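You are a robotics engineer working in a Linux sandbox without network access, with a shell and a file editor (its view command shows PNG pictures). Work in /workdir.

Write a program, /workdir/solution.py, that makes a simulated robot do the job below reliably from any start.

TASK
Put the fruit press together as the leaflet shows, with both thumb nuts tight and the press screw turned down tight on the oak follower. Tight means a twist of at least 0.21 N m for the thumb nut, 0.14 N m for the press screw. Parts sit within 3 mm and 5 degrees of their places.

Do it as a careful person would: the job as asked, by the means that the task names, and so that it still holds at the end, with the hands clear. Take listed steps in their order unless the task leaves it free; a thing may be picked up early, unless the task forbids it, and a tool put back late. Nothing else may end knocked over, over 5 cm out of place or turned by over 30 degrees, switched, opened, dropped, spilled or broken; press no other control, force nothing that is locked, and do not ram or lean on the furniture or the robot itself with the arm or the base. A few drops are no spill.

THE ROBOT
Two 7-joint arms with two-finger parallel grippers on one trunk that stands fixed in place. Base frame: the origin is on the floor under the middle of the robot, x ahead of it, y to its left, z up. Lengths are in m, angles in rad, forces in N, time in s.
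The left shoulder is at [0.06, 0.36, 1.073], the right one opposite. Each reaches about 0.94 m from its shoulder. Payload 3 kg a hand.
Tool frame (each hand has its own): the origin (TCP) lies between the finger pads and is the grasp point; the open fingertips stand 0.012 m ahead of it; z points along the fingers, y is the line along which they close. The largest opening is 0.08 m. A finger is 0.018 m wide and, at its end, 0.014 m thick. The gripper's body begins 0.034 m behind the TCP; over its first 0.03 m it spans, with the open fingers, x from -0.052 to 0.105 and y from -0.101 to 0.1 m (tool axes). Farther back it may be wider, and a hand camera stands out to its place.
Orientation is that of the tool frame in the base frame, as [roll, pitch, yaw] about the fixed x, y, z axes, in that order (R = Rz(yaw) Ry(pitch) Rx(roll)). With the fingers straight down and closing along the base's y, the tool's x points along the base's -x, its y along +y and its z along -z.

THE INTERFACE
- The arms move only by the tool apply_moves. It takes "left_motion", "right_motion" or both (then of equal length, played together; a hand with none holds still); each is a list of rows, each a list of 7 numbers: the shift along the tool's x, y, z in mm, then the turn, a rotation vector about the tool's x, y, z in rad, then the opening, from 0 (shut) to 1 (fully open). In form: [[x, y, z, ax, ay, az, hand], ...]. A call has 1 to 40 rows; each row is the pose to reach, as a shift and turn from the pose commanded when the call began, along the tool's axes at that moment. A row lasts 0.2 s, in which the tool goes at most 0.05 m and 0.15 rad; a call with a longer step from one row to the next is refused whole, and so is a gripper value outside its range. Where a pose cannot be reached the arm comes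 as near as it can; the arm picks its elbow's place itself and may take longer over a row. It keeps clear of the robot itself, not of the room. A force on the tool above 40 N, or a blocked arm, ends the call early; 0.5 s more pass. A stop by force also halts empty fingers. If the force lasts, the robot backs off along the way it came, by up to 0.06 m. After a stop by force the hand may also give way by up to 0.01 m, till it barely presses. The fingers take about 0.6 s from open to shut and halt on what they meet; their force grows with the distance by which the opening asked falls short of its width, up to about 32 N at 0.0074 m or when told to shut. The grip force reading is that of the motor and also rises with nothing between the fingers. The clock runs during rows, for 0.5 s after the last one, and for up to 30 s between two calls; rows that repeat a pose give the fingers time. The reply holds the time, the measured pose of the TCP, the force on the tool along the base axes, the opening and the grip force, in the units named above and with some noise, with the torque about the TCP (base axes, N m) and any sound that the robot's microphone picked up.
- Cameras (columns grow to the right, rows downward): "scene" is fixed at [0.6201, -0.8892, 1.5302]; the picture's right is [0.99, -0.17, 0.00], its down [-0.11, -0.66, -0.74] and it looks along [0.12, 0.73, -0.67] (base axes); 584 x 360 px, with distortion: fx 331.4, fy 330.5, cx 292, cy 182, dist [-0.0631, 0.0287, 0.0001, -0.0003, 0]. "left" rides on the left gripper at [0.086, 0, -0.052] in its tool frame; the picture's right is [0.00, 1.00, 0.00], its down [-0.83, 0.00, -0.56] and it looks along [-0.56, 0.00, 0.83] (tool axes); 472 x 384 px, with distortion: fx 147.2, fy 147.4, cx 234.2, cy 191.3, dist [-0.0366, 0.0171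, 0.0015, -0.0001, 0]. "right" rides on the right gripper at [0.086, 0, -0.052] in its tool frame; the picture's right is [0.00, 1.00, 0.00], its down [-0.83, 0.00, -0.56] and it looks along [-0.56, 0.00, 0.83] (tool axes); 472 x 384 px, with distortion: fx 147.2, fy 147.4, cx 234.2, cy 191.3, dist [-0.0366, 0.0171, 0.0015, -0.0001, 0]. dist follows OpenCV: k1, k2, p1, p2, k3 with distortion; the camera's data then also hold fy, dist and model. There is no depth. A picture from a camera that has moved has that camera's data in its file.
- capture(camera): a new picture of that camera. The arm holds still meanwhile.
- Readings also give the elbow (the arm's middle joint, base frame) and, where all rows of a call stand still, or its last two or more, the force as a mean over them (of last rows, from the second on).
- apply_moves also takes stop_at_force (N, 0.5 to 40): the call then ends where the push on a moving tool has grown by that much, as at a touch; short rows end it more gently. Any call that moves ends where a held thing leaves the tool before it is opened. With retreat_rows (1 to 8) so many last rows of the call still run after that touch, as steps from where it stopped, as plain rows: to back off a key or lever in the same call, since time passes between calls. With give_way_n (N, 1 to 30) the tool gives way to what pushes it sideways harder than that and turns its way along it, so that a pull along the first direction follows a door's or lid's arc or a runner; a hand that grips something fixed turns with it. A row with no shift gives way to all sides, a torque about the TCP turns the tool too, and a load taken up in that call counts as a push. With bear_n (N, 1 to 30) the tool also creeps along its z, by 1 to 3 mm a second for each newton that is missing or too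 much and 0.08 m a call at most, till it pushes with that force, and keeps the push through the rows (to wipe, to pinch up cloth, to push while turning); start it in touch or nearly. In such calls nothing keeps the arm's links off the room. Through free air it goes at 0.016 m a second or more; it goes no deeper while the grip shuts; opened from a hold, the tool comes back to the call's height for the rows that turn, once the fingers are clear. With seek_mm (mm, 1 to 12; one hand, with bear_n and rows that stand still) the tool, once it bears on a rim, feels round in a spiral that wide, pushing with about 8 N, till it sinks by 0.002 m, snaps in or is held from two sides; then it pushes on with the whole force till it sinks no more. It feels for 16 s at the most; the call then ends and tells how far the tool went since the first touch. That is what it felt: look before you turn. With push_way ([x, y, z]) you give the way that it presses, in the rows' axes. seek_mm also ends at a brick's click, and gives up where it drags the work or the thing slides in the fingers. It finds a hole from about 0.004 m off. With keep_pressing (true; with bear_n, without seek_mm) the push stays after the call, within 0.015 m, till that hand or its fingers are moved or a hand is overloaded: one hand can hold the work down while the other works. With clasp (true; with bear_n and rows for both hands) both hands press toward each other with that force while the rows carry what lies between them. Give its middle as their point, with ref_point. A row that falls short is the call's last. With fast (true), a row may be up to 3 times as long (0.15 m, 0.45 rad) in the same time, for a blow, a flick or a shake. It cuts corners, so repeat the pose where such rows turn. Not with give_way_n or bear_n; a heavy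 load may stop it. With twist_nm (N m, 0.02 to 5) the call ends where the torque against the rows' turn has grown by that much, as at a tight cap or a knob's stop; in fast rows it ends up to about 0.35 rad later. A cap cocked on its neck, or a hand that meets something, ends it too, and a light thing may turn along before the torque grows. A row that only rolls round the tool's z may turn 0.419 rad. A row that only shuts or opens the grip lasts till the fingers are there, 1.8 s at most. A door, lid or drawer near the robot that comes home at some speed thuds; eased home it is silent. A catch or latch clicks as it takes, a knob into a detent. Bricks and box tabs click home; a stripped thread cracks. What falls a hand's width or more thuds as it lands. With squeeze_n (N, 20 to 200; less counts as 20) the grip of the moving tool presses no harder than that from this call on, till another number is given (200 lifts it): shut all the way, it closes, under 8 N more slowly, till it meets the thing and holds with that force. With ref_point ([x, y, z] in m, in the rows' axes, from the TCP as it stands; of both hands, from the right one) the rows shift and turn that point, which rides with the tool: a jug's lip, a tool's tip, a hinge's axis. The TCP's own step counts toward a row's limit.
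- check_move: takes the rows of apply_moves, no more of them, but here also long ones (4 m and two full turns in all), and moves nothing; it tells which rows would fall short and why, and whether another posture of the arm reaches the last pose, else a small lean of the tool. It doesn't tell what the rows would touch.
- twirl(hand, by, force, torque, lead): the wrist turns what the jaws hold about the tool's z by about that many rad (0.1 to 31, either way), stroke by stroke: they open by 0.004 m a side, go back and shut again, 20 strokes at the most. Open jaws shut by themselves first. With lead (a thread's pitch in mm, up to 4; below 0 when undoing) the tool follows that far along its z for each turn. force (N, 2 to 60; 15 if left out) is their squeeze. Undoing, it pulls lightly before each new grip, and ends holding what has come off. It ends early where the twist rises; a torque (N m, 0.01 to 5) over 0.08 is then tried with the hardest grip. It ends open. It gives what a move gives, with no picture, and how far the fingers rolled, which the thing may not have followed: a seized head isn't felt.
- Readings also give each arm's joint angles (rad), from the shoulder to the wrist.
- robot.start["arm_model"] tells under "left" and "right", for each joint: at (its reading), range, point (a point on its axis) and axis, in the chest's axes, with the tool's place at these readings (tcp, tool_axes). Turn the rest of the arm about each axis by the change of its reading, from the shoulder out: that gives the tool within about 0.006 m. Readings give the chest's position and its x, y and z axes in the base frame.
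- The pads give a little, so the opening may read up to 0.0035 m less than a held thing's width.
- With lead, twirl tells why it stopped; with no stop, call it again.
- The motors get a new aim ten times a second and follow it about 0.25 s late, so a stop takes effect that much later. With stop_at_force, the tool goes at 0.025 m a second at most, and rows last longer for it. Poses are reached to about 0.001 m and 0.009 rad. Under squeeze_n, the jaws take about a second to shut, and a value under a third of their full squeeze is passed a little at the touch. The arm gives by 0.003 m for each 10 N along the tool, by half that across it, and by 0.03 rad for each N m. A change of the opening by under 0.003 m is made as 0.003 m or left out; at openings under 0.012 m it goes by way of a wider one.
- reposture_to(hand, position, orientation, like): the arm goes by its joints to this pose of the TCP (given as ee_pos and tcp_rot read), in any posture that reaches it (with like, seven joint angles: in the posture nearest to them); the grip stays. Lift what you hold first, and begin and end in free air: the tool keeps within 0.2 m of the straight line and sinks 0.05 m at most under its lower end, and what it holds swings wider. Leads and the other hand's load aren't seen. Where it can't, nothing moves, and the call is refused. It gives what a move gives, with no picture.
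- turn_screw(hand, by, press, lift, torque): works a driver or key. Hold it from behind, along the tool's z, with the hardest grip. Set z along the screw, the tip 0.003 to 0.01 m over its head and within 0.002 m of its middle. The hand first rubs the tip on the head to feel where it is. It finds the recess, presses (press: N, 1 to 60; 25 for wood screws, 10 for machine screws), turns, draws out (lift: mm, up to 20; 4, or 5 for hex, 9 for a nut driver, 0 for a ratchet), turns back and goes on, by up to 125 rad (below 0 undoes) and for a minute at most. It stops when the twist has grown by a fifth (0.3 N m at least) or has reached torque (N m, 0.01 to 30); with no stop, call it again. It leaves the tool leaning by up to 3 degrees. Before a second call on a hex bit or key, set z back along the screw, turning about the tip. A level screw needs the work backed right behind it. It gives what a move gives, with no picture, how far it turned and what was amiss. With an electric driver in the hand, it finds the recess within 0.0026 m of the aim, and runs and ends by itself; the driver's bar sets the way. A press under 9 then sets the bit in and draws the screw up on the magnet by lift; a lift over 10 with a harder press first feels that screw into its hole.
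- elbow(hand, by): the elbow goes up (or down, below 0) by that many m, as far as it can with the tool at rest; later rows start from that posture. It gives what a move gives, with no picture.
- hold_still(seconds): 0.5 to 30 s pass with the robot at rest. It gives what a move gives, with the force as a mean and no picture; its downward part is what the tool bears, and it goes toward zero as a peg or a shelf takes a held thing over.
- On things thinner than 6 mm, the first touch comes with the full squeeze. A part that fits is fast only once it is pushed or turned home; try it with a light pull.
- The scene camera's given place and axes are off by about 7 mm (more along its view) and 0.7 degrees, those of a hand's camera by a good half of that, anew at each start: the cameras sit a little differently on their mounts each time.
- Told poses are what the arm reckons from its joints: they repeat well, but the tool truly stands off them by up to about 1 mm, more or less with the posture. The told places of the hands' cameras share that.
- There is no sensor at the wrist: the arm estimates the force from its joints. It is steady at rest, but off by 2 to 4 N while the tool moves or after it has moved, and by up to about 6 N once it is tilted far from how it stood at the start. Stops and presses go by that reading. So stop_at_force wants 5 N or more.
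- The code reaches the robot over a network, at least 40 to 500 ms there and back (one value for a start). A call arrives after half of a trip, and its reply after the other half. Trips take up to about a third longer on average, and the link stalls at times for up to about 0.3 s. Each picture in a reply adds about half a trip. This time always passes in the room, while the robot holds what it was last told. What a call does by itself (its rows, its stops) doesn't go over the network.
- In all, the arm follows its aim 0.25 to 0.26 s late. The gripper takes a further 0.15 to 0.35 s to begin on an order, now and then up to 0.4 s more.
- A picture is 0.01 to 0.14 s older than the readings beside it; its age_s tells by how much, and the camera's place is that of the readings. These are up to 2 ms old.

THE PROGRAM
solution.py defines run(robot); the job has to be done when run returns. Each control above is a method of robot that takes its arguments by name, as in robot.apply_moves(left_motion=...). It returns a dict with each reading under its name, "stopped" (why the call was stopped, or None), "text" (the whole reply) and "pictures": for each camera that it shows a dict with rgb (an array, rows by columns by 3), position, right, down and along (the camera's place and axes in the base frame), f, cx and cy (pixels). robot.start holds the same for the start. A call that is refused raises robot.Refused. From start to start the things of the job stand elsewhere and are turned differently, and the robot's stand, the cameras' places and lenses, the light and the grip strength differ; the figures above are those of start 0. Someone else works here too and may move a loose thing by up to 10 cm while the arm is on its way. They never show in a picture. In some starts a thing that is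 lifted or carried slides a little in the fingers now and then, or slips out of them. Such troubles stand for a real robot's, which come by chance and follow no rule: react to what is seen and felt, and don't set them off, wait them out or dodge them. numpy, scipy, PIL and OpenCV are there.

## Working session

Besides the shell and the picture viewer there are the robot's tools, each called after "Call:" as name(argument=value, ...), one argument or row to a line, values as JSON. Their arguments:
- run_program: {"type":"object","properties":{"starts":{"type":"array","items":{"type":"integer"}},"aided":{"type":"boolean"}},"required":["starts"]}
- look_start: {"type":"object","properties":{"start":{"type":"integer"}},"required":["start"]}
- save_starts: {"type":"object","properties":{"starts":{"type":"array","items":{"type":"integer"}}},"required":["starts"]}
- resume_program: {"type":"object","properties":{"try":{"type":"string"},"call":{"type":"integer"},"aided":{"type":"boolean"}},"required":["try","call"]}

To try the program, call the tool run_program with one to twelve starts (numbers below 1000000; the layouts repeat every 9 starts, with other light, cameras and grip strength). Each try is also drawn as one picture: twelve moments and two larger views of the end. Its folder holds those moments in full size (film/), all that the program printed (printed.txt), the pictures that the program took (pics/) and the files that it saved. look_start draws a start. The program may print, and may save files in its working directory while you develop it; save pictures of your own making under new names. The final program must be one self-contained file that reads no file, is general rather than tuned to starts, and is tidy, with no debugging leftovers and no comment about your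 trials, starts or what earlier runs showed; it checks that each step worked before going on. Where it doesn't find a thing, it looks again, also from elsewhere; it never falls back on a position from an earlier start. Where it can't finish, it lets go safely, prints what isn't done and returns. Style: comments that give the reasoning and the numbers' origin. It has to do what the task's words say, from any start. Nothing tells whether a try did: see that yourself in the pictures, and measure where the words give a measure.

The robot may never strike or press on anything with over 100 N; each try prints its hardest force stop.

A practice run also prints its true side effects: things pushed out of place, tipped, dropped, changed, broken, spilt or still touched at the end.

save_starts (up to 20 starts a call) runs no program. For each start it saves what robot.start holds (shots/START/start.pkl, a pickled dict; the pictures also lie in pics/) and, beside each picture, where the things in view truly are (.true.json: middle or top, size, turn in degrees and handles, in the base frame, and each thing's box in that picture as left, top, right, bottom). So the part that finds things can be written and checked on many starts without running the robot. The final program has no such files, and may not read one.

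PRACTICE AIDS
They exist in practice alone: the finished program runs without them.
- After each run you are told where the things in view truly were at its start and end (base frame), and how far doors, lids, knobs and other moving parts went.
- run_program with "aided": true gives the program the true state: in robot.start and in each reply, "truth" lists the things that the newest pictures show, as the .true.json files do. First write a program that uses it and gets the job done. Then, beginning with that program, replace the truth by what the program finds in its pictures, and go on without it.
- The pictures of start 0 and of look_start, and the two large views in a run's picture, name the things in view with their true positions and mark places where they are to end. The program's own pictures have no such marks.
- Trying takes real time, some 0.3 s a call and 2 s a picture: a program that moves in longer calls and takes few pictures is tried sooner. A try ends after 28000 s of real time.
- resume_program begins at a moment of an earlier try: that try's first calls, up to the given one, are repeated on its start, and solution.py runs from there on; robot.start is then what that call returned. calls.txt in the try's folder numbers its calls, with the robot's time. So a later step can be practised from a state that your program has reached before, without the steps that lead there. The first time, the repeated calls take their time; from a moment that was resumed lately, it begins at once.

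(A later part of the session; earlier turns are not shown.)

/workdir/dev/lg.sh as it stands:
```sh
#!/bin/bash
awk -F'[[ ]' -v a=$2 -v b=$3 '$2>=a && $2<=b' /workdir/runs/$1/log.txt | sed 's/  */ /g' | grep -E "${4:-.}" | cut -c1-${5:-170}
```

Call:
run_program(
  starts=[24,26,32,37,43,28],
)

```text
start 24: the program ran to its end; ended at 648 s after 254 calls; force stops 0; side effects: none; picture: runs/031_start24/film.png
truly, at the start (base frame, m): press base middle [0.773, -0.078, 0.843], turned -95.0 degrees; pierced drain disc middle [0.908, 0.356, 0.748], turned -85.0 degrees; basket stave middle [0.664, 0.262, 0.8], turned -102.0 degrees; basket stave middle [0.651, 0.202, 0.8], turned -102.0 degrees; basket stave middle [0.715, 0.251, 0.8], turned -102.0 degrees; basket stave middle [0.702, 0.191, 0.8], turned -102.0 degrees; basket stave middle [0.766, 0.24, 0.8], turned -102.0 degrees; basket stave middle [0.753, 0.18, 0.8], turned -102.0 degrees; basket stave middle [0.661, -0.289, 0.8], turned -90.0 degrees; basket stave middle [0.66, -0.351, 0.8], turned -90.0 degrees; basket stave middle [0.713, -0.289, 0.8], turned -90.0 degrees; basket stave middle [0.712, -0.351, 0.8], turned -90.0 degrees; basket stave middle [0.765, -0.289, 0.8], turned -90.0 degrees; black hoop middle [0.904, 0.18, 0.75], turned -92.0 degrees; oak follower middle [0.869, -0.316, 0.799], turned -88.0 degrees; red crossbar middle [0.856, -0.448, 0.753], turned -1.0 degrees
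truly, at the end (base frame, m): press base middle [0.673, -0.065, 0.843], turned -93.0 degrees; pierced drain disc middle [0.908, 0.356, 0.748], turned -85.0 degrees; basket stave middle [0.664, 0.262, 0.8], turned -102.0 degrees; basket stave middle [0.651, 0.202, 0.8], turned -102.0 degrees; basket stave middle [0.715, 0.251, 0.8], turned -102.0 degrees; basket stave middle [0.702, 0.191, 0.8], turned -102.0 degrees; basket stave middle [0.766, 0.24, 0.8], turned -102.0 degrees; basket stave middle [0.753, 0.18, 0.8], turned -102.0 degrees; basket stave middle [0.661, -0.289, 0.8], turned -90.0 degrees; basket stave middle [0.66, -0.351, 0.8], turned -90.0 degrees; basket stave middle [0.713, -0.289, 0.8], turned -90.0 degrees; basket stave middle [0.712, -0.351, 0.8], turned -90.0 degrees; basket stave middle [0.765, -0.289, 0.8], turned -90.0 degrees; black hoop middle [0.904, 0.18, 0.75], turned -92.0 degrees; oak follower middle [0.869, -0.316, 0.799], turned -88.0 degrees; red crossbar middle [0.687, -0.065, 0.925], turned -93.0 degrees
3:0 2:0 2:0 6:0 7:0 2:1 6:0 6:0 6:0 4:0 4:-0 4:1 4:1 3:0
calls 254 sim 648.4 real 1397

start 26: the program ran to its end; ended at 577 s after 245 calls; force stops 0; side effects: none; picture: runs/031_start26/film.png
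truly, at the start (base frame, m): press base middle [0.807, 0.118, 0.843], turned -78.0 degrees; pierced drain disc middle [0.854, 0.593, 0.748], turned -104.0 degrees; basket stave middle [0.587, 0.35, 0.8], turned -75.0 degrees; basket stave middle [0.603, 0.29, 0.8], turned -75.0 degrees; basket stave middle [0.637, 0.363, 0.8], turned -75.0 degrees; basket stave middle [0.653, 0.303, 0.8], turned -75.0 degrees; basket stave middle [0.688, 0.376, 0.8], turned -75.0 degrees; basket stave middle [0.703, 0.316, 0.8], turned -75.0 degrees; basket stave middle [0.711, -0.115, 0.8], turned -101.0 degrees; basket stave middle [0.698, -0.176, 0.8], turned -101.0 degrees; basket stave middle [0.762, -0.125, 0.8], turned -101.0 degrees; basket stave middle [0.749, -0.186, 0.8], turned -101.0 degrees; basket stave middle [0.813, -0.136, 0.8], turned -101.0 degrees; black hoop middle [0.848, 0.404, 0.75], turned -84.0 degrees; oak follower middle [0.92, -0.119, 0.799], turned -83.0 degrees; red crossbar middle [0.819, -0.279, 0.753], turned 9.0 degrees
truly, at the end (base frame, m): press base middle [0.666, 0.103, 0.843], turned -75.0 degrees; pierced drain disc middle [0.854, 0.593, 0.748], turned -104.0 degrees; basket stave middle [0.587, 0.35, 0.8], turned -75.0 degrees; basket stave middle [0.603, 0.29, 0.8], turned -75.0 degrees; basket stave middle [0.637, 0.363, 0.8], turned -75.0 degrees; basket stave middle [0.653, 0.303, 0.8], turned -75.0 degrees; basket stave middle [0.688, 0.376, 0.8], turned -75.0 degrees; basket stave middle [0.703, 0.316, 0.8], turned -75.0 degrees; basket stave middle [0.711, -0.115, 0.8], turned -101.0 degrees; basket stave middle [0.698, -0.176, 0.8], turned -101.0 degrees; basket stave middle [0.762, -0.125, 0.8], turned -101.0 degrees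; basket stave middle [0.749, -0.186, 0.8], turned -101.0 degrees; basket stave middle [0.813, -0.136, 0.8], turned -101.0 degrees; black hoop middle [0.848, 0.404, 0.75], turned -84.0 degrees; oak follower middle [0.92, -0.119, 0.799], turned -83.0 degrees; red crossbar middle [0.681, 0.106, 0.925], turned 105.0 degrees
5:1 2:1 4:1 4:1 8:1 4:6 2:1 4:0 2:0 5:0 2:0 5:1 2:0 5:0
calls 245 sim 576.8 real 1215

start 32: the program ran to its end; ended at 425 s after 209 calls; force stops 0; side effects: none; picture: runs/031_start32/film.png
truly, at the start (base frame, m): press base middle [0.779, -0.075, 0.843], turned -103.0 degrees; pierced drain disc middle [0.908, 0.369, 0.748], turned -105.0 degrees; basket stave middle [0.633, 0.207, 0.8], turned -83.0 degrees; basket stave middle [0.64, 0.146, 0.8], turned -83.0 degrees; basket stave middle [0.684, 0.213, 0.8], turned -83.0 degrees; basket stave middle [0.692, 0.152, 0.8], turned -83.0 degrees; basket stave middle [0.736, 0.219, 0.8], turned -83.0 degrees; basket stave middle [0.743, 0.158, 0.8], turned -83.0 degrees; basket stave middle [0.635, -0.312, 0.8], turned -96.0 degrees; basket stave middle [0.628, -0.374, 0.8], turned -96.0 degrees; basket stave middle [0.686, -0.318, 0.8], turned -96.0 degrees; basket stave middle [0.679, -0.38, 0.8], turned -96.0 degrees; basket stave middle [0.738, -0.324, 0.8], turned -96.0 degrees; black hoop middle [0.883, 0.201, 0.75], turned -88.0 degrees; oak follower middle [0.913, -0.334, 0.799], turned -92.0 degrees; red crossbar middle [0.798, -0.454, 0.753], turned -3.0 degrees
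truly, at the end (base frame, m): press base middle [0.668, -0.066, 0.843], turned -107.0 degrees; pierced drain disc middle [0.908, 0.369, 0.748], turned -105.0 degrees; basket stave middle [0.633, 0.207, 0.8], turned -83.0 degrees; basket stave middle [0.64, 0.146, 0.8], turned -83.0 degrees; basket stave middle [0.684, 0.213, 0.8], turned -83.0 degrees; basket stave middle [0.692, 0.152, 0.8], turned -83.0 degrees; basket stave middle [0.736, 0.219, 0.8], turned -83.0 degrees; basket stave middle [0.743, 0.158, 0.8], turned -83.0 degrees; basket stave middle [0.635, -0.312, 0.8], turned -96.0 degrees; basket stave middle [0.628, -0.374, 0.8], turned -96.0 degrees; basket stave middle [0.686, -0.318, 0.8], turned -96.0 degrees; basket stave middle [0.679, -0.38, 0.8], turned -96.0 degrees; basket stave middle [0.738, -0.324, 0.8], turned -96.0 degrees; black hoop middle [0.883, 0.201, 0.75], turned -88.0 degrees; oak follower middle [0.913, -0.334, 0.799], turned -92.0 degrees; red crossbar middle [0.682, -0.069, 0.925], turned 73.0 degrees
2:1 2:0 2:0 2:1 2:1 2:0 2:1 2:0 7:0 2:0 3:0 2:1 3:1 4:1
calls 209 sim 424.9 real 749

start 37: the program ran to its end; ended at 1724 s after 418 calls; force stops 0; side effects: none; picture: runs/031_start37/film.png
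truly, at the start (base frame, m): press base middle [0.758, 0.123, 0.843], turned -84.0 degrees; pierced drain disc middle [0.754, 0.598, 0.748], turned -82.0 degrees; basket stave middle [0.567, 0.366, 0.8], turned -59.0 degrees; basket stave middle [0.6, 0.313, 0.8], turned -59.0 degrees; basket stave middle [0.612, 0.393, 0.8], turned -59.0 degrees; basket stave middle [0.644, 0.34, 0.8], turned -59.0 degrees; basket stave middle [0.656, 0.42, 0.8], turned -59.0 degrees; basket stave middle [0.689, 0.367, 0.8], turned -59.0 degrees; basket stave middle [0.696, -0.117, 0.8], turned -74.0 degrees; basket stave middle [0.713, -0.176, 0.8], turned -74.0 degrees; basket stave middle [0.746, -0.102, 0.8], turned -74.0 degrees; basket stave middle [0.763, -0.162, 0.8], turned -74.0 degrees; basket stave middle [0.796, -0.088, 0.8], turned -74.0 degrees; black hoop middle [0.832, 0.402, 0.75], turned -82.0 degrees; oak follower middle [0.912, -0.121, 0.799], turned -79.0 degrees; red crossbar middle [0.882, -0.241, 0.753], turned 5.0 degrees
truly, at the end (base frame, m): press base middle [0.648, 0.107, 0.843], turned -85.0 degrees; pierced drain disc middle [0.754, 0.598, 0.748], turned -82.0 degrees; basket stave middle [0.567, 0.366, 0.8], turned -59.0 degrees; basket stave middle [0.6, 0.313, 0.8], turned -59.0 degrees; basket stave middle [0.612, 0.393, 0.8], turned -59.0 degrees; basket stave middle [0.644, 0.34, 0.8], turned -59.0 degrees; basket stave middle [0.656, 0.42, 0.8], turned -59.0 degrees; basket stave middle [0.689, 0.367, 0.8], turned -59.0 degrees; basket stave middle [0.696, -0.117, 0.8], turned -74.0 degrees; basket stave middle [0.713, -0.176, 0.8], turned -74.0 degrees; basket stave middle [0.746, -0.102, 0.8], turned -74.0 degrees; basket stave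 middle [0.763, -0.162, 0.8], turned -74.0 degrees; basket stave middle [0.796, -0.088, 0.8], turned -74.0 degrees; black hoop middle [0.832, 0.402, 0.75], turned -82.0 degrees; oak follower middle [0.912, -0.121, 0.799], turned -79.0 degrees; red crossbar middle [0.658, 0.11, 0.946], turned 93.0 degrees
2:1 9:2 7:3 failed after 0
put in crossbar 1 of 1: the crossbar slipped out of the fingers
failed after 0
put in crossbar 1 of 1: the crossbar slipped out of the fingers
Stopped: 15 attempts have failed.
Not done: put in crossbar 1 of 1.
calls 418 sim 1723.6 real 5531

start 43: the program ran to its end; ended at 739 s after 270 calls; force stops 0; side effects: none; picture: runs/031_start43/film.png
truly, at the start (base frame, m): press base middle [0.74, -0.011, 0.843], turned -92.0 degrees; pierced drain disc middle [0.892, 0.417, 0.748], turned -84.0 degrees; basket stave middle [0.632, 0.252, 0.8], turned -76.0 degrees; basket stave middle [0.647, 0.191, 0.8], turned -76.0 degrees; basket stave middle [0.683, 0.264, 0.8], turned -76.0 degrees; basket stave middle [0.697, 0.204, 0.8], turned -76.0 degrees; basket stave middle [0.733, 0.276, 0.8], turned -76.0 degrees; basket stave middle [0.748, 0.216, 0.8], turned -76.0 degrees; basket stave middle [0.621, -0.216, 0.8], turned -91.0 degrees; basket stave middle [0.62, -0.278, 0.8], turned -91.0 degrees; basket stave middle [0.673, -0.217, 0.8], turned -91.0 degrees; basket stave middle [0.672, -0.279, 0.8], turned -91.0 degrees; basket stave middle [0.725, -0.218, 0.8], turned -91.0 degrees; black hoop middle [0.922, 0.246, 0.75], turned -82.0 degrees; oak follower middle [0.828, -0.247, 0.799], turned -84.0 degrees; red crossbar middle [0.783, -0.412, 0.753], turned 3.0 degrees
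truly, at the end (base frame, m): press base middle [0.661, -0.017, 0.843], turned -93.0 degrees; pierced drain disc middle [0.892, 0.417, 0.748], turned -84.0 degrees; basket stave middle [0.632, 0.252, 0.8], turned -76.0 degrees; basket stave middle [0.647, 0.191, 0.8], turned -76.0 degrees; basket stave middle [0.683, 0.264, 0.8], turned -76.0 degrees; basket stave middle [0.697, 0.204, 0.8], turned -76.0 degrees; basket stave middle [0.733, 0.276, 0.8], turned -76.0 degrees; basket stave middle [0.748, 0.216, 0.8], turned -76.0 degrees; basket stave middle [0.621, -0.216, 0.8], turned -91.0 degrees; basket stave middle [0.62, -0.278, 0.8], turned -91.0 degrees; basket stave middle [0.673, -0.217, 0.8], turned -91.0 degrees; basket stave middle [0.672, -0.279, 0.8], turned -91.0 degrees; basket stave middle [0.725, -0.218, 0.8], turned -91.0 degrees; black hoop middle [0.922, 0.246, 0.75], turned -82.0 degrees; oak follower middle [0.828, -0.247, 0.799], turned -84.0 degrees; red crossbar middle [0.675, -0.017, 0.925], turned -93.0 degrees
put in crossbar 1 of 1: the crossbar has been moved
put in crossbar 1 of 1: the crossbar has been moved
2:1 6:1 3:0 failed after 0
put in crossbar 1 of 1: the base is not to be seen
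failed after 0
put in crossbar 1 of 1: the base is not to be seen
failed after 0
put in crossbar 1 of 1: the base is not to be seen
2:-1 6:1 8:1 5:1
calls 270 sim 738.9 real 1253

start 28: the program ran to its end; ended at 631 s after 257 calls; force stops 0; side effects: none; picture: runs/031_start28/film.png
truly, at the start (base frame, m): press base middle [0.758, 0.123, 0.843], turned -84.0 degrees; pierced drain disc middle [0.754, 0.598, 0.748], turned -82.0 degrees; basket stave middle [0.567, 0.366, 0.8], turned -59.0 degrees; basket stave middle [0.599, 0.313, 0.8], turned -59.0 degrees; basket stave middle [0.612, 0.393, 0.8], turned -59.0 degrees; basket stave middle [0.644, 0.34, 0.8], turned -59.0 degrees; basket stave middle [0.656, 0.42, 0.8], turned -59.0 degrees; basket stave middle [0.688, 0.367, 0.8], turned -59.0 degrees; basket stave middle [0.696, -0.116, 0.8], turned -74.0 degrees; basket stave middle [0.713, -0.176, 0.8], turned -74.0 degrees; basket stave middle [0.746, -0.102, 0.8], turned -74.0 degrees; basket stave middle [0.763, -0.162, 0.8], turned -74.0 degrees; basket stave middle [0.796, -0.088, 0.8], turned -74.0 degrees; black hoop middle [0.832, 0.403, 0.75], turned -82.0 degrees; oak follower middle [0.912, -0.121, 0.799], turned -79.0 degrees; red crossbar middle [0.882, -0.241, 0.753], turned 5.0 degrees
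truly, at the end (base frame, m): press base middle [0.649, 0.11, 0.843], turned -84.0 degrees; pierced drain disc middle [0.754, 0.598, 0.748], turned -82.0 degrees; basket stave middle [0.567, 0.366, 0.8], turned -59.0 degrees; basket stave middle [0.599, 0.313, 0.8], turned -59.0 degrees; basket stave middle [0.612, 0.393, 0.8], turned -59.0 degrees; basket stave middle [0.644, 0.34, 0.8], turned -59.0 degrees; basket stave middle [0.656, 0.42, 0.8], turned -59.0 degrees; basket stave middle [0.688, 0.367, 0.8], turned -59.0 degrees; basket stave middle [0.696, -0.116, 0.8], turned -74.0 degrees; basket stave middle [0.713, -0.176, 0.8], turned -74.0 degrees; basket stave middle [0.746, -0.102, 0.8], turned -74.0 degrees; basket stave middle [0.763, -0.162, 0.8], turned -74.0 degrees; basket stave middle [0.796, -0.088, 0.8], turned -74.0 degrees; black hoop middle [0.832, 0.403, 0.75], turned -82.0 degrees; oak follower middle [0.912, -0.121, 0.799], turned -79.0 degrees; red crossbar middle [0.664, 0.112, 0.925], turned 96.0 degrees
3:-1 4:-0 4:-0 3:-0 4:0 2:0 4:-0 4:0 2:0 4:0 6:0 2:-0 2:0 4:-0
calls 257 sim 631.0 real 1213
```

```bash
cd /workdir; grep "ERR\|felt cross\|pivot\|inhand cross\|!!!\|base \[\|hunt\|take\|drag\|touch\|setdown" runs/031_start37/log.txt | sed -n '/inhand cross/,$p' | sed 's/  */ /g; s/crossbar//; s/pivot.*ends//; s/\[ /[/g' | cut -c1-110 | head -80
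```

```text
[66 178] inhand  [0.3 -0.1 0.3] [-0. -3. -1.] 0.72
[77 201] hunt  0.2 [0.7505 -0.4473 0.753 ] tilt 0 worth 0.83
[84 228] hunt  0.02 [0.7503 -0.448 0.753 ] tilt 0 worth 0.83
[84 228] take  right [0.75 -0.448 0.754 1.915 -0. -0. ] tilt 0 width 0.034
[89 248] ERR [-0. -0. -0.]
[91 254] inhand  [0.3 0. 0.1] [0. 1. -1.] 0.74
[91 254] base [0. 0.8 0. ] [0. 0. 0.] 0.41
[93 258] felt  False [0.1 -0.7 29.4] [4. -1. -3.]
[94 258]  [0.1 -1.1 30.4] [0.2 -0.3 28.5]
[95 261] felt  False [0.2 -0.2 8.2] [4. -8. -1.]
[96 261]  [0.1 -0.3 8.5] [0.1 -0.1 8. ]
[97 264] felt  True [0. -0.4 0.2] [6. -2. -3.]
[98 267] ERR [1. 1.5 2. ]
[100 268] inhand  [0.1 0.1 -0. ] [0. -1. -1.] 0.41
[100 268] base [0. 0.8 0. ] [0. 0. 0.] 0.39
[102 272] felt  True [-0. -0. 34.1] [-6. -1. 3.]
[103 272]  [-0. 0.4 34.7] [-0. -0.4 33.5]
[105 282]  [-0.8 0.8 31.9] [-0.8 0. 36. ]
[107 291]  [-0.6 2.1 35.5] [-0.5 0.8 29.2]
[109 300]  [-0.8 1. 30.5] [-0.8 1.6 27.8]
[110 303] felt  True [-0.7 1.5 14.4] [-2. -7. -8.]
[111 303]  [-0.7 0.5 14.6] [-0.7 2.4 14.2]
[113 312]  [-1. 0.8 14.5] [-1. 2.7 14.8]
[115 322]  [-1.2 0.9 14.8] [-1.2 2.7 11.8]
[117 331]  [-1.5 0.7 10.1] [-1.4 2.9 14.9]
[119 340]  [-1.8 0.7 8.1] [-1.8 2.6 9.3]
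[120 342] felt  True [-1.8 1.8 0.9] [-2. 7. -9.]
[121 345] ERR [-0.1 0.9 1. ]
[123 347] inhand  [-0.3 0.2 -0.2] [-0. -2. -1.] 0.39
[123 347] base [0. 0.8 0. ] [0. 0. 0.] 0.51
[125 351] felt  True [-0.5 -0.2 34.1] [2. -2. -4.]
[126 351]  [-0.5 -0.7 34.5] [-0.5 0.3 33.6]
[128 360]  [-0.6 -0.3 33.3] [-0.6 1.6 34.8]
[130 369]  [-0.4 1.5 35.5] [-0.3 1.4 31. ]
[132 378]  [-1. -0.1 28.6] [-1. 2.1 28.7]
[133 381] felt  True [-1. 0.7 15.6] [2. 0. -9.]
[134 381]  [-1. -0.4 15.2] [-1. 1.8 15.9]
[136 390]  [-1.7 -0.3 10.9] [-1.6 1.9 18.2]
[138 400]  [-2.4 0.6 8.6] [-2.4 0.6 9.7]
[139 402] felt  True [-2.4 0.5 2. ] [-2. 8. -7.]
[140 405] ERR [-1. 0.1 -1.1]
[141 406] !!!!! Mishap the  slipped out of the fingers
[147 419] hunt  0.2 [0.5422 -0.566 0.757 ] tilt 90 worth 0.06
[154 447] settle base [-0.4 0.5 0. ] [0. 0. 1.] 0.50
[154 447] search base [0.6622 0.1086 0.74 ] 0.08 up [0. 0. 1.] score 0.50
[154 447] hunt  0.2 [0.659 0.1096 0.9468] tilt 6 worth 0.30
[161 485] hunt  0.02 [0.6591 0.1094 0.9466] tilt 6 worth 0.35
[161 485] drag  [0.6591 0.1094 0.9466] [0.6221 0.0943 0.9466] -0.0
[176 554] settle base [0. -0.1 0. ] [0. 0. -0.] 0.55
[176 554] search base [0.6623 0.1085 0.74 ] 0.08 up [0. 0. 1.] score 0.55
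[176 554] hunt  0.2 [0.6586 0.1093 0.9468] tilt 8 worth 0.23
[183 587] hunt  0.02 [0.6586 0.1093 0.9465] tilt 8 worth 0.34
[183 587] drag  [0.6586 0.1093 0.9465] [0.6218 0.1248 0.9465] 0.0
[196 647] settle base [0.2 -0.1 0. ] [0. 0. 0.] 0.56
[196 647] search base [0.6625 0.1084 0.74 ] 0.08 up [0. 0. 1.] score 0.56
[196 647] hunt  0.2 [0.6587 0.1095 0.9464] tilt 8 worth 0.25
[203 686] hunt  0.02 [0.6632 0.1078 0.9398] tilt 116 worth 0.34
[203 686] drag  [0.6632 0.1078 0.9398] [0.6264 0.1235 0.9398] -0.0
[215 745] settle base [-0.2 0.1 0. ] [0. 0. -0.] 0.56
[215 745] search base [0.6623 0.1085 0.74 ] 0.08 up [0. 0. 1.] score 0.56
[215 745] hunt  0.2 [0.6582 0.1098 0.9454] tilt 8 worth 0.27
[222 784] hunt  0.02 [0.6584 0.1095 0.945 ] tilt 9 worth 0.34
[222 784] take  left [0.658 0.111 0.948 -1.521 0.122 -0.327] tilt 9 width 0.034
[227 810] ERR [0. -0. -0.]
[229 815] !!!!! Mishap the  slipped out of the fingers
[235 827] settle base [0.1 0.1 0. ] [0. 0. 1.] 0.50
[235 827] search base [0.6623 0.1086 0.74 ] 0.09 up [0. 0. 1.] score 0.50
[235 827] hunt  0.2 [0.6582 0.1096 0.9462] tilt 7 worth 0.30
[242 863] hunt  0.02 [0.6584 0.1096 0.9461] tilt 7 worth 0.34
[242 863] drag  [0.6584 0.1096 0.9461] [0.6184 0.1097 0.9461] 0.0
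[257 933] settle base [-0.1 -0.1 0. ] [0. 0. -0.] 0.54
[257 933] search base [0.6622 0.1085 0.74 ] 0.08 up [0. 0. 1.] score 0.54
[257 933] hunt  0.2 [0.6582 0.1097 0.9465] tilt 8 worth 0.25
[264 969] hunt  0.02 [0.6584 0.1094 0.9461] tilt 8 worth 0.35
[264 969] drag  [0.6584 0.1094 0.9461] [0.6303 0.1378 0.9461] -0.0
[277 1030] settle base [0. 0.2 0. ] [0. 0. 0.] 0.55
[277 1030] search base [0.6623 0.1087 0.74 ] 0.09 up [0. 0. 1.] score 0.55
[277 1030] hunt  0.2 [0.6582 0.1095 0.9464] tilt 8 worth 0.30
[284 1066] hunt  0.02 [0.6583 0.1093 0.9461] tilt 8 worth 0.34
[284 1066] drag  [0.6583 0.1093 0.9461] [0.6183 0.1095 0.9461] 0.0
```

```bash
cd /workdir; grep "ERR\|inhand cross\|!!!\|base \[\|hunt\|take cross\|search cross\|setdown" runs/031_start43/log.txt | sed -n '/search cross/,$p' | sed 's/  */ /g; s/pivot.*ends//; s/\[ /[/g' | cut -c1-110 | head -50
```

```text
[29 61] search crossbar [0.7842 -0.4125 0.7397] 0.05 up [0. 0. 1.] score 0.72
[36 95] settle base [0.8 -5.7 0. ] [0. 0. -16.] 0.75
[36 95] search base [0.6759 -0.0174 0.7397] -0.06 up [0. 0. 1.] score 0.75
[44 116] base [-0.2 -0.2 0. ] [0. 0. 1.] 0.77
[54 141] base [0.3 -0.2 0. ] [0. 0. 0.] 0.65
[57 151] take crossbar right [0.784 -0.412 0.754 0.045 0. 0. ] tilt 0 width 0.034
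[60 159] search crossbar [0.8505 -0.4543 0.7397] 0.03 up [0. 0. 1.] score 0.75
[60 159] !!!!! Mishap the crossbar has been moved
[60 159] take crossbar right [0.85 -0.454 0.754 0.031 0.075 0.002] tilt 0 width 0.034
[62 163] search crossbar [0.8677 -0.4643 0.7397] 0.03 up [0. 0. 1.] score 0.79
[62 163] !!!!! Mishap the crossbar has been moved
[62 163] take crossbar right [0.867 -0.464 0.755 0.027 0.15 0.004] tilt 0 width 0.034
[64 165] search crossbar [0.8679 -0.4644 0.7397] 0.03 up [0. 0. 1.] score 0.76
[67 170] ERR [-0. 0. -0.]
[69 176] inhand crossbar [-0.3 0.2 -0.2] [-0. -5. -0.] 0.76
[69 176] base [0.3 -0. 0. ] [0. 0. -0.] 0.24
[76 188] ERR [1. 1.4 0.9]
[78 190] inhand crossbar [-0.2 -0.3 -0.2] [0. -4. 0.] 0.24
[78 190] base [0.1 -0.1 0. ] [0. 0. 0.] 0.32
[93 239] ERR [0.1 -0.7 3.9]
[95 240] inhand crossbar [0.2 0.1 0. ] [0. -4. -0.] 0.32
[95 240] base [0.1 0.2 0. ] [0. 0. 0.] 0.37
[104 262] ERR [0.4 -1.1 0.5]
[106 264] inhand crossbar [-0.4 0. -0.1] [-0. -1. 0.] 0.37
[106 264] settle base [9.6 -9.1 0. ] [0. 0. -104.] 0.01
[106 264] search base [0.6729 0.0677 0.7397] 0.29 up [0. 0. 1.] score 0.04
[106 264] !!!!! Mishap the base is not to be seen
[106 264] setdown crossbar [0.8679 -0.4644 0.7397] tilt 0 [0.868 -0.464 0.755 0.026 0.159 0.004]
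[108 271] inhand crossbar [0.5 0. 0.2] [0. -3. -0.] 0.04
[119 292] base [0.5 0.4 0. ] [0. 0. -1.] 0.62
[126 308] hunt crossbar 0.2 [0.8701 -0.4642 0.7527] tilt 0 worth 0.87
[133 335] hunt crossbar 0.02 [0.8702 -0.4646 0.7527] tilt 0 worth 0.86
[133 335] take crossbar right [0.869 -0.465 0.755 0.022 0.225 0.005] tilt 0 width 0.034
[135 350] search crossbar [0.8696 -0.4643 0.7397] 0.02 up [-0. 0. 1.] score 0.76
[138 356] ERR [0. 0. 0.]
[140 361] inhand crossbar [0.7 -0. 0.3] [0. -8. -1.] 0.76
[140 361] settle base [6.7 -1.5 0. ] [0. 0. 37.] -0.00
[140 361] search base [0.6909 0.0684 0.7397] 0.70 up [0. 0. 1.] score 0.02
[140 361] !!!!! Mishap the base is not to be seen
[140 361] setdown crossbar [0.8695 -0.4643 0.7397] tilt 0 [0.868 -0.464 0.755 0.021 0.217 0.005]
[142 369] inhand crossbar [0.4 0.2 0.3] [0. -1. -3.] 0.02
[153 390] base [-0.3 1. 0. ] [0. 0. -1.] 0.63
[160 406] hunt crossbar 0.2 [0.8711 -0.464 0.7527] tilt 0 worth 0.87
[167 434] hunt crossbar 0.02 [0.8709 -0.4639 0.7527] tilt 0 worth 0.87
[167 434] take crossbar right [0.87 -0.464 0.755 0.017 0.225 0.004] tilt 0 width 0.034
[169 450] search crossbar [0.8703 -0.464 0.7397] 0.02 up [0. -0. 1.] score 0.77
[172 456] ERR [0. -0. -0.]
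[174 462] inhand crossbar [-0.3 0.1 -0.2] [-0. -1. -0.] 0.76
[174 462] settle base [7. 9.9 0. ] [0. 0. 89.] 0.01
[174 462] search base [0.6924 0.0889 0.7397] -0.71 up [0. 0. 1.] score 0.02
```

```bash
cd /workdir; cat src/e_bench.py
```

```text
# ----------------------------------------------------------------------------------------------
# The bench and what stands on it
# ----------------------------------------------------------------------------------------------

# Where parts wait in their holders: name of the part and its pose on the holder.
BERTHS = {'rack': [('stave', frame((*slot, RACK_FLOOR))) for slot in RACK_SLOTS],
          'stand': [('sleeve', frame((x, 0, STAND_TOP))) for x in STAND_PEGS] + [('press screw', frame((STAND_SCREW, 0, 0)))]}
SHAPES = {'base': BASE, 'rack': RACK, 'stand': STAND, **{name: kind.shape for name, kind in KINDS.items()}}
ON_BENCH = ['rack', 'rack', 'stand', 'hoop', 'drain disc', 'follower', 'crossbar', 'thumb nut', 'thumb nut']
# How far a search has to turn each of them to meet all its looks.
TURNS = {'base': TURN / 2, 'rack': TURN / 4, 'stand': TURN / 2, 'crossbar': TURN / 4, 'stave': TURN / 4, 'press screw': TURN / 12}


class Bench:
    """All that is known of the work place."""

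    def __init__(self):
        self.height = 0.74  # a usual bench; only the first search relies on it
        self.things = []
        self.front = None  # a pose on the front edge, with x pointing across the bench
        self.ends = None  # how far along that edge the bench has been seen

    def named(self, name):
        return [thing for thing in self.things if thing.name == name]

    @property
    def base(self):
        return self.named('base')[0]

    def loose(self, name):
        return [thing for thing in self.named(name) if thing not in self.base.riders]

    def seated(self, name):
        return [thing for thing in self.base.riders if thing.name == name]

    def lacks(self, name):
        return len(self.named(name)) < len(KINDS[name].seats)

    def holder_of(self, part):
        return next((thing for thing in self.things if part in thing.riders), None)

    def apart_from(self, thing):
        return [other for other in self.things if other is not thing.original and other not in thing.riders]

    def add(self, thing, holder=None):
        self.things.append(thing)
        if holder:
            holder.riders.append(thing)
        return thing

    def remove(self, thing):
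        for rider in list(thing.riders):
            self.remove(rider)
        if self.holder_of(thing):
            self.holder_of(thing).riders.remove(thing)
        self.things.remove(thing)

    def set_height(self, height):
        for thing in self.things:
            thing.pose = shifted(thing.pose, (height - self.height) * UP)
        self.height = height

    def points(self):
        return np.vstack([thing.skin for thing in self.things] + [[[0, 0, self.height]]])

    def gap_under(self, shape, pose):
        return (shape.corners @ pose[2, :3]).min() + pose[2, 3] - self.height

    def gap_round(self, part, enough):
        """How near a part comes to the other things; below 0 it is sunk in one."""
        return min(thing.shape.gap(carry(inverse(thing.pose), part.skin), enough) for thing in self.apart_from(part))

    def find(self, name, views, middle, half):
        """Looks for one more thing of this name that stands on the bench; a holder may be full or empty."""
        thing = Thing(name, SHAPES[name], frame(self.height * UP))
        full = [Thing(part, SHAPES[part], thing.pose @ berth) for part, berth in BERTHS.get(name, [])]
        for thing.riders in [full, []] if full else [[]]:
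            pose, mark = search(views, thing.laden(), self.things, middle, half, TURNS.get(name, 0))
            if mark > FOUND:
                self.take_stock(self.add(Thing(name, thing.shape, pose)), views)
                return True
        return False

    def take_stock(self, holder, views):
        """Sees which berths of a holder are taken."""
        for part, berth in BERTHS.get(holder.name, []):
            self.add(Thing(part, SHAPES[part], holder.pose @ berth), holder)
        for rider in list(holder.riders):
            if self.turn_in_berth(rider, views) < STILL_THERE:
                self.remove(rider)

    def turn_in_berth(self, part, views):
        """Scores a part in its berth. Only the screw is free to turn there, and is turned as the pictures show."""
        pose, mark = match(views, part, self.things, 0.002, TURN / 12 * (part.shape is SCREW), 0.001)
        part.pose = shifted(pose, part.place - pose[:3, 3])
        return mark

    def in_sight(self, thing, views):
        return share_in_sight(views, thing.laden(), self.apart_from(thing)) > 0.25

    def follow(self, thing, views):
        """Looks for a thing and its riders within the 0.1 m by which someone may move it."""
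        whole, others, turn = thing.laden(), self.apart_from(thing), TURNS.get(thing.name, 0)
        stayed = settle(views, whole, others, 0.008, min(turn, 0.1))
        went = search(views, whole, others, whole.skin.mean(0), (0.13, 0.13), turn)
        # Two good finds that do not overlap are two things, and this one has stayed.
        another = stayed[1] > FOUND and length(went[0][:3, 3] - thing.place) > 0.8 * np.ptp(thing.shape.skin[:, 0])
        pose, mark = went if went[1] > max(FOUND, stayed[1] + 0.03) and not another else stayed
        if mark > STILL_THERE:
            thing.move_to(pose)
        return mark > STILL_THERE

    def refresh(self, views, place):
        """Brings up to date what stands round a place, so that it is not taken for a missing part."""
        for thing in self.things:
            if not self.holder_of(thing) and length((thing.place - place)[:2]) < 0.25 and self.in_sight(thing, views):
                self.follow(thing, views)
        for name in BERTHS:
            if len(self.named(name)) < ON_BENCH.count(name):
                self.find(name, views, place, (0.2, 0.2))

    def vacancies(self, name):
        """The empty berths and seats for a kind of part: holder and pose."""
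        spots = [(holder, holder.pose @ berth) for holder in self.things
                 for part, berth in BERTHS.get(holder.name, []) if part == name]
        spots += [(self.base, seat) for seat in self.base.pose @ KINDS[name].seats]
        return [(holder, pose) for holder, pose in spots
                if all(length((rider.place - pose[:3, 3])[:2]) > 0.01 for rider in holder.riders if rider.name == name)]

    def hunt(self, name, views, middle, half, *hints):
        """Looks for a part that may have fallen in any way; returns the likeliest and its worth."""
        part, relief = Thing(name, SHAPES[name], np.eye(4)), Relief(self.height, self.things)
        clues = [Clues(view, part.shape, self.things, self.top_in(view)) for view in views]

        def proof(twin):
            """The score, in full only if half of the part can show, with up to 0.1 more or less for the clues."""
            return (score(views, twin, self.things) * min(1, 2 * share_in_sight(views, twin, self.things))
                    + np.clip(sum(clue.likeness(twin.pose[None])[0] for clue in clues) / 100, -0.1, 0.1))

        def worth(twin):
            """The proof, less for floating, for sinking in and, the wider the part, for having turned over."""
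            skin, sunk = twin.skin, -self.gap_round(twin, -0.002) - 0.002
            turned = np.ptp(part.shape.skin[:, 0]) ** 2 * (righted(twin).tilt > TURN / 3)
            return (proof(twin) - 10 * max(0, relief.clearance(skin) - 0.001) - 40 * turned
                    - 50 * max(0, self.height - 0.001 - skin[:, 2].min()) - 30 * min(sunk, 0.005))

        standing, _ = search(views, part.at(frame(self.height * UP)), self.things, middle, (half, half), TURNS.get(name, 0))
        berthed = [part.at(pose) for _, pose in self.vacancies(name) if length((pose[:3, 3] - middle)[:2]) < half]
        caught = sorted((rock(views, twin, self.things) for twin in berthed), key=proof)[-2:]
        rough = [*hints, *caught, part.at(standing), *guess(clues, part, relief, middle, half)[:8]]
        best = max((sharpen(views, twin, self.things) for twin in rough), key=worth)
        floors = {self.height, max(self.height, relief.tops[relief.cells(best.middle)] - 1e-5)}
        laid = sorted((twin for floor in floors for twin in lay_out(views, best, self.things, floor)), key=worth)[-3:]
        best = max((sharpen(views, twin, self.things) for twin in [best, *laid]), key=worth)
        # A pose with all six freedoms always fits a little better, and is the less likely.
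        found = [(best, worth(best) - 0.05), (laid[-1], worth(laid[-1]))]
        for twin in berthed:
            self.turn_in_berth(twin, views)
            found.append((twin, proof(twin)))
        return max(found, key=lambda hit: hit[1])

    def adopt(self, part):
        """Adds a part that was hunted down: to its holder if it has fallen into a berth or onto a seat."""
        part, kind = righted(part), KINDS[part.name]
        if part.name not in TURNS:
            # A round part is told with its y level, so that a grip across it can be level too.
            part.pose = part.pose @ frame(yaw=bearing(part.pose[2]))
        for holder, pose in self.vacancies(part.name):
            off = part.place - pose[:3, 3]
            if part.tilt < 0.1 and length(off[:2]) < 0.003 and abs(off[2]) < (kind.guided if kind.lead else 0.003):
                return self.add(Thing(part.name, part.shape, shifted(part.pose, off * (-1, -1, 0))), holder)
        return self.add(Thing(part.name, part.shape, part.pose))

    def top_in(self, view):
        """Which pixels of a picture look at the bench's grey top."""
        pixels = np.dstack(np.meshgrid(np.arange(view.size[0]), np.arange(view.size[1])))
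        rays = np.insert((pixels - view.centre) / view.focal, 2, 1, 2) @ view.pose[:3, :3].T
        spots = view.pose[:3, 3] + rays * (self.height - view.pose[2, 3]) / np.minimum(rays[..., 2:], -1e-3)
        return (abs(self.depth(spots) - 0.2) < 0.17) & (self.ends[0] < spots[..., 1]) & (spots[..., 1] < self.ends[1])

    def find_front(self, views):
        """The bench's front edge: its wooden trim is 0.025 m wide, and behind that the grey begins."""
        xs, ys = np.arange(0.4, 0.9, 0.004), self.base.place[1] + span(0.65, 0.025)
        grid = np.dstack([*np.meshgrid(xs, ys), np.full((len(ys), len(xs)), self.height)])
        grey = np.zeros(grid.shape[:2], bool)
        for view in views:
            pixels, inside = view.pixels(carry(inverse(view.pose), grid))
            grey |= inside & (lookup(view.colours[GREY], pixels) > 0.5)
        runs = grey[:, :-2] & grey[:, 1:-1] & grey[:, 2:]
        slope, start = siegelslopes(xs[runs.argmax(1)][runs.any(1)], ys[runs.any(1)])
        self.front = frame((start - 0.025, 0, self.height), -np.arctan(slope))
        self.ends = ys[runs.any(1) & (abs(xs[runs.argmax(1)] - start - slope * ys) < 0.02)][[0, -1]]

    def depth(self, points):
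        """How far points lie behind the front edge."""
        return carry(inverse(self.front), points)[..., 0]

    def free_places(self, part, shoulder):
        """Places to which a part can be moved as it lies, each with the poses that fit there; the roomy and
        near ones first. They keep to the bench's first 0.33 m: farther back stand the leaflet and whatever else."""
        others = cKDTree(np.vstack([thing.skin[:, :2] for thing in self.apart_from(part)]))
        grid = product(np.arange(0.08, 0.3, 0.03), np.arange(self.ends[0] + 0.06, self.ends[1] - 0.06, 0.03), [0])
        places, middle, told = carry(self.front, list(grid)), part.middle, []
        merit = np.minimum(others.query(places[:, :2])[0], 0.1) - 0.2 * length(places - shoulder)
        for place in places[np.argsort(-merit)]:
            if any(length(place - other) < 0.05 for other in told):
                continue
            twins = [part.at(frame(place * (1, 1, 0), yaw) @ shifted(part.pose, middle * (-1, -1, 0))) for yaw in ANY_YAW]
            poses = [twin.pose for twin in twins if abs(self.depth(twin.skin) - 0.175).max() < 0.155
                     and others.query(twin.skin[::3, :2])[0].min() > 0.025]
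            if poses:
                told.append(place)
                yield place, poses


# ----------------------------------------------------------------------------------------------
# Choosing grips
# ----------------------------------------------------------------------------------------------

LEAST_ROOM = 0.003  # between the hand's body and anything else; the fingers make do with half of it


class Site:
    """Rates the poses of one hand at a spot to which it comes straight down."""

    def __init__(self, arm, bench, place, rise, part=None, opening=None):
        self.arm, self.bench, self.rise = arm, bench, rise
        self.body_points = self.swept(bench.points(), place, 0.3)
        self.fingers = finger_shape(opening) if part else None
        if part:
            self.finger_points = self.swept(np.vstack([thing.skin for thing in bench.apart_from(part)]), place, 0.15)

    def swept(self, points, place, radius):
        """What the hand passes on its way down is in its way as if it reached down to the bench."""
        points = points[length((points - place)[:, :2]) < radius]
        points = np.vstack([points - drop * UP for drop in np.arange(0, 0.13, 0.02)])
        points = points[points[:, 2] > self.bench.height + 0.005]
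        return points[np.unique(np.round(points / (0.003, 0.003, 0.005)), axis=0, return_index=True)[1]]

    def rate(self, pose):
        """Up to 1 for room round the hand, up to 0.5 for reach to spare, less for a wound wrist; -inf if unfit."""
        room = min(0.02, self.bench.gap_under(BODY, pose))
        if room < LEAST_ROOM or (self.fingers and self.bench.gap_under(self.fingers, pose) < 0.0012):
            return -np.inf
        stance = self.arm.stance_for(pose)
        twist = abs(stance[3] - self.arm.easy_yaw(stance))
        slack = min(self.arm.slack(pose), self.arm.slack(shifted(pose, self.rise * UP)))
        if slack < 0 or twist > 2.5:
            return -np.inf
        room = BODY.gap(carry(inverse(pose), self.body_points), room)
        room = KNUCKLES[self.arm.side].gap(carry(inverse(self.arm.knuckle(pose)), self.body_points), room)
        if self.fingers:
            room = min(room, 2 * self.fingers.gap(carry(inverse(pose), self.finger_points), 0.01))
        return 1.3 - 0.006 / room + min(slack, 0.025) / 0.05 - 0.03 * twist ** 2 if room > LEAST_ROOM else -np.inf


def fingertip_poses(arm, spot, leans, yaws, asides=(0,)):
    """Poses that set the shut fingertips on a spot, with the fingers pointing away from the shoulder or aside."""
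    return [frame(spot + 0.009 * np.sin(lean) * UP, arm.azimuth(spot) + aside) @ frame(turn=(0, -lean, 0))
            @ frame(FINGERTIP * UP, yaw) @ FINGERS_DOWN for lean, yaw, aside in product(leans, yaws, asides)]


def best_of(options, rate):
    marks = [rate(option) for option in options]
    return options[int(np.argmax(marks))], max(marks)


@dataclass
class Plan:
    """An arm takes a part with a grip, and brings it to a goal."""

    mark: float = -np.inf
    arm: Arm = None
    part: Thing = None
    grip: np.ndarray = None
    width: float = 0.0
    opening: float = 0.0
    goal: np.ndarray = None

    def __bool__(self):
        return bool(np.isfinite(self.mark))


def plan_seat(arm, bench, part, seat):
    """The best grip with which this arm can take a part and lower it onto a seat.

    The part is symmetric, so only the hand's lean and offset have to be the same at both ends;
    the plan's goal is the seat, turned as it suits the hand there.
    """
    kind = KINDS[part.name]
    source = Site(arm, bench, part.middle, 0.05, part, kind.opening)
    target = Site(arm, bench, seat[:3, 3], kind.entry - kind.last + 0.018)
    best = Plan()
    for lean in sorted(span(0.9, 0.075), key=abs):
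        # No grip rates over 3, so the search ends when the lean alone costs more than is to be won.
        if best.mark > 3 - 1.5 * abs(lean):
            break
        for offset in kind.offsets:
            grips = [grip_at(kind.floor, yaw, lean, offset) for yaw in kind.yaws]
            first, first_mark = best_of(grips, lambda grip: source.rate(part.pose @ grip) - slant(part.pose @ grip))
            if np.isfinite(first_mark):
                second, second_mark = best_of(grips, lambda grip: target.rate(shifted(seat, kind.last * UP) @ grip))
                mark = first_mark + second_mark - 1.5 * abs(lean)
                if mark > best.mark:
                    best = Plan(mark, arm, part, first, kind.width, kind.opening, seat @ second @ inverse(first))
    return best


def slant(pose):
    """What it costs that the fingers do not close level; beyond 30 degrees they cannot come from above."""
    return abs(pose[2, 1]) if abs(pose[2, 1]) < 0.5 and pose[2, 2] < -0.45 else np.inf


def pinches(arm, bench, part):
    """All the ways in which this arm can take a part as it lies, as plans without a goal."""
    kind = KINDS[part.name]
    for floor, width, yaws in (kind.floor, kind.width, kind.yaws), *kind.pinches:
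        opening = width + kind.opening - kind.width
        site = Site(arm, bench, part.middle, 0.05, part, opening)
        for yaw, lean, offset in product(yaws, span(TURN / 2, 0.1), kind.offsets):
            pose = part.pose @ grip_at(floor, yaw, lean, offset)
            # On a low part the pads' corners have to do, so the hand may stay up to 0.01 m higher.
            for lift in np.arange(0, 0.011, 0.002) if np.isfinite(slant(pose)) else []:
                mark = site.rate(shifted(pose, lift * UP)) - slant(pose) - 40 * lift
                if np.isfinite(mark):
                    yield Plan(mark, arm, part, inverse(part.pose) @ shifted(pose, lift * UP), width, opening)
                    break


def lies(bench, plan):
    """The ways in which a part held so can be laid on the bench, the more upright the better."""
    part, across = plan.part, plan.grip[:3, 1]
    for down in part.shape.rests[(abs(part.shape.rests @ across) < 0.15) & (part.shape.rests @ plan.grip[:3, 2] > 0.3)]:
        down = unit(down - across * (down @ across))
        tilt = righted(part.resting(down, 0)).tilt
        # A part lower than 0.035 m may be let go a little askew, and rocks into place.
        for skew in span(0.2, 0.1) if np.ptp(part.shape.corners @ down) < 0.035 else [0]:
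            pose = part.resting(Rotation.from_rotvec(skew * across).apply(down), bench.height).pose
            room = min(0.02, bench.gap_under(BODY, pose @ plan.grip))
            if room > LEAST_ROOM and (KINDS[part.name].stands or tilt > 1):
                steep = -(pose @ plan.grip)[2, 2] - (part.pose @ plan.grip)[2, 2]
                yield replace(plan, mark=plan.mark - 0.006 / room - 4 * tilt - 2 * abs(skew) + 3 * steep, goal=pose)


def landings(bench, plan):
    """The plan, with its goal moved to free places of the bench at which the hand has room too."""
    part = plan.part.at(plan.goal)
    for place, poses in bench.free_places(part, plan.arm.shoulder):
        site = Site(plan.arm, bench, place, 0.05, part, plan.opening)
        plans = [replace(plan, mark=site.rate(pose @ plan.grip), goal=pose) for pose in poses]
        yield from sorted(filter(None, plans), key=lambda landing: -landing.mark)[:9:2]


def slides(arm, bench, part):
    """The ways in which this arm can slide a part by 0.04 m and turn it a little, with the shut fingers
    on its near or far end. Those rate best that leave it clear of the rest, and nearer to the shoulder."""
    skin, ahead, least = part.skin, heading(arm.azimuth(part.place)), bench.gap_round(part, 0) - 0.001
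    for way in ahead, -ahead:
        end = skin[skin @ way < (skin @ way).min() + 0.022]
        spot = np.r_[end[:, :2].mean(0), end[:, 2].max()]
        site = Site(arm, bench, spot, 0.05, part, 0.0)
        poses = [pose for pose in fingertip_poses(arm, spot, np.arange(0, 0.8, 0.07), ANY_YAW[::3], span(1, 0.5))
                 if np.isfinite(site.rate(pose) - slant(pose))]
        for shift, yaw in product(circle(0.04, count=16, phase=bearing(ahead)), span(0.35, 0.35)) if poses else []:
            move = frame(spot + shift, yaw) @ frame(-spot)
            slid = part.at(move @ part.pose)
            room = bench.gap_round(slid, 0.005)
            if room > least and bench.depth(slid.middle) > 0.03:
                pose, mark = best_of(poses, lambda pose: site.rate(pose) + site.rate(move @ pose) - 3 * slant(pose))
                yield Plan(mark + 500 * room - 50 * arm.distance(spot + shift) - abs(yaw), arm, part,
                           inverse(part.pose) @ pose, goal=slid.pose)
```

```bash
cd /workdir; dev/lg.sh 031_start37 139 142 . 200 | sed 's/  */ /g'; dev/lg.sh 031_start37 222 229 . 200 | sed 's/  */ /g'; export OMP_NUM_THREADS=1; python3 dev/v.py -s 1.3 -c 2 031_start37 157 161
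```

```text
[139 402] apply r 8 F [0.6623, 0.1078, 0.928] [2.6, -1.6, -2.0] 0.0339 31.2 stopped in row 5 (right hand): the force on the tool changed J [0.47 0.9 0.33]
[139 402] felt crossbar True [-2.4 0.5 2. ] [-2. 8. -7.]
[140 405] apply r 11 [0.6607, 0.1082, 0.9749] [0.1, -1.4, -6.3] 0.0317 31.7 J [0.48 0.86 0.34]
[140 405] ERR [-1. 0.1 -1.1]
[140 405] lower crossbar [0. 0. 0.172] [ 0.663 0.108 0.926 1.657 0.004 -0.05 ]
[141 406] apply r 4 [0.6615, 0.1081, 0.9837] [-0.4, -0.9, 0.3] 0.0 24.3 stopped in row 3 (right hand): the held thing left the tool; J [0.47 0.86 0.34]
[141 406] adopt [-1.4 -0.2 5.7 6.1 -5.3 0.3]
[141 406] !!!!! Mishap the crossbar slipped out of the fingers
[141 406] ===== put in crossbar 1 of 1
[142 411] apply r 20 [0.7349, -0.436, 0.9804] [-0.7, -1.2, 1.3] 0.0795 0.0 J [ 0.01 0.49 -0.15]
[222 784] look l drift [ 0.7 -0.4 -0.1 -3. 1.7 1.9]
[222 784] hunt crossbar 0.02 [0.6584 0.1095 0.945 ] tilt 9 worth 0.34
[222 784] take crossbar left [ 0.658 0.111 0.948 -1.521 0.122 -0.327] tilt 9 width 0.034
[223 804] apply l 15 [0.6549, 0.1106, 1.0041] [-1.4, -1.8, -0.6] 0.0499 0.1 J [-0.34 0.35 0.74]
[224 804] look l drift [ 0.7 -0.2 -0. -0.8 -5.6 1.7]
[224 804] settle crossbar [0.3 0.1 0. ] [ 0. 0. -0.] 0.60
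[224 804] search crossbar [ 0.7737 -0.0056 0.9321] -0.03 up [-0.1 -0.1 1. ] score 0.16
[225 806] apply l 2 [0.6537, 0.1114, 0.9842] [-1.2, -1.3, -1.6] 0.0499 0.0 J [-0.34 0.37 0.73]
[226 808] apply l 8 F [0.6574, 0.1114, 0.9474] [-1.4, -1.6, -1.1] 0.0499 0.2 J [-0.3 0.44 0.69]
[227 810] apply l 1 [0.6579, 0.1115, 0.9479] [1.4, -1.8, -0.1] 0.0339 30.6 J [-0.3 0.44 0.69]
[227 810] ERR [ 0. -0. -0.]
[227 810] lower crossbar [0. 0. 0.172] [ 0.662 0.11 0.928 -1.487 0.019 -0.224]
[228 814] apply l 16 [0.6582, 0.1103, 0.9569] [-5.3, -2.1, -18.5] 0.0342 31.7 J [-0.22 0.46 0.63]
[228 814] adopt [ 0. -0.9 -5. -5.4 2.3 0.1]
[229 815] apply l 5 [0.6624, 0.1111, 0.992] [-1.7, -1.7, -2.2] 0.0 24.4 stopped in row 3 (left hand): the held thing left the tool; J [-0.22 0.42 0.64]
[229 815] adopt [ 0.3 1.3 12.3 -1.8 -2.4 4.8]
[229 815] !!!!! Mishap the crossbar slipped out of the fingers
[229 815] ===== put in crossbar 1 of 1
```

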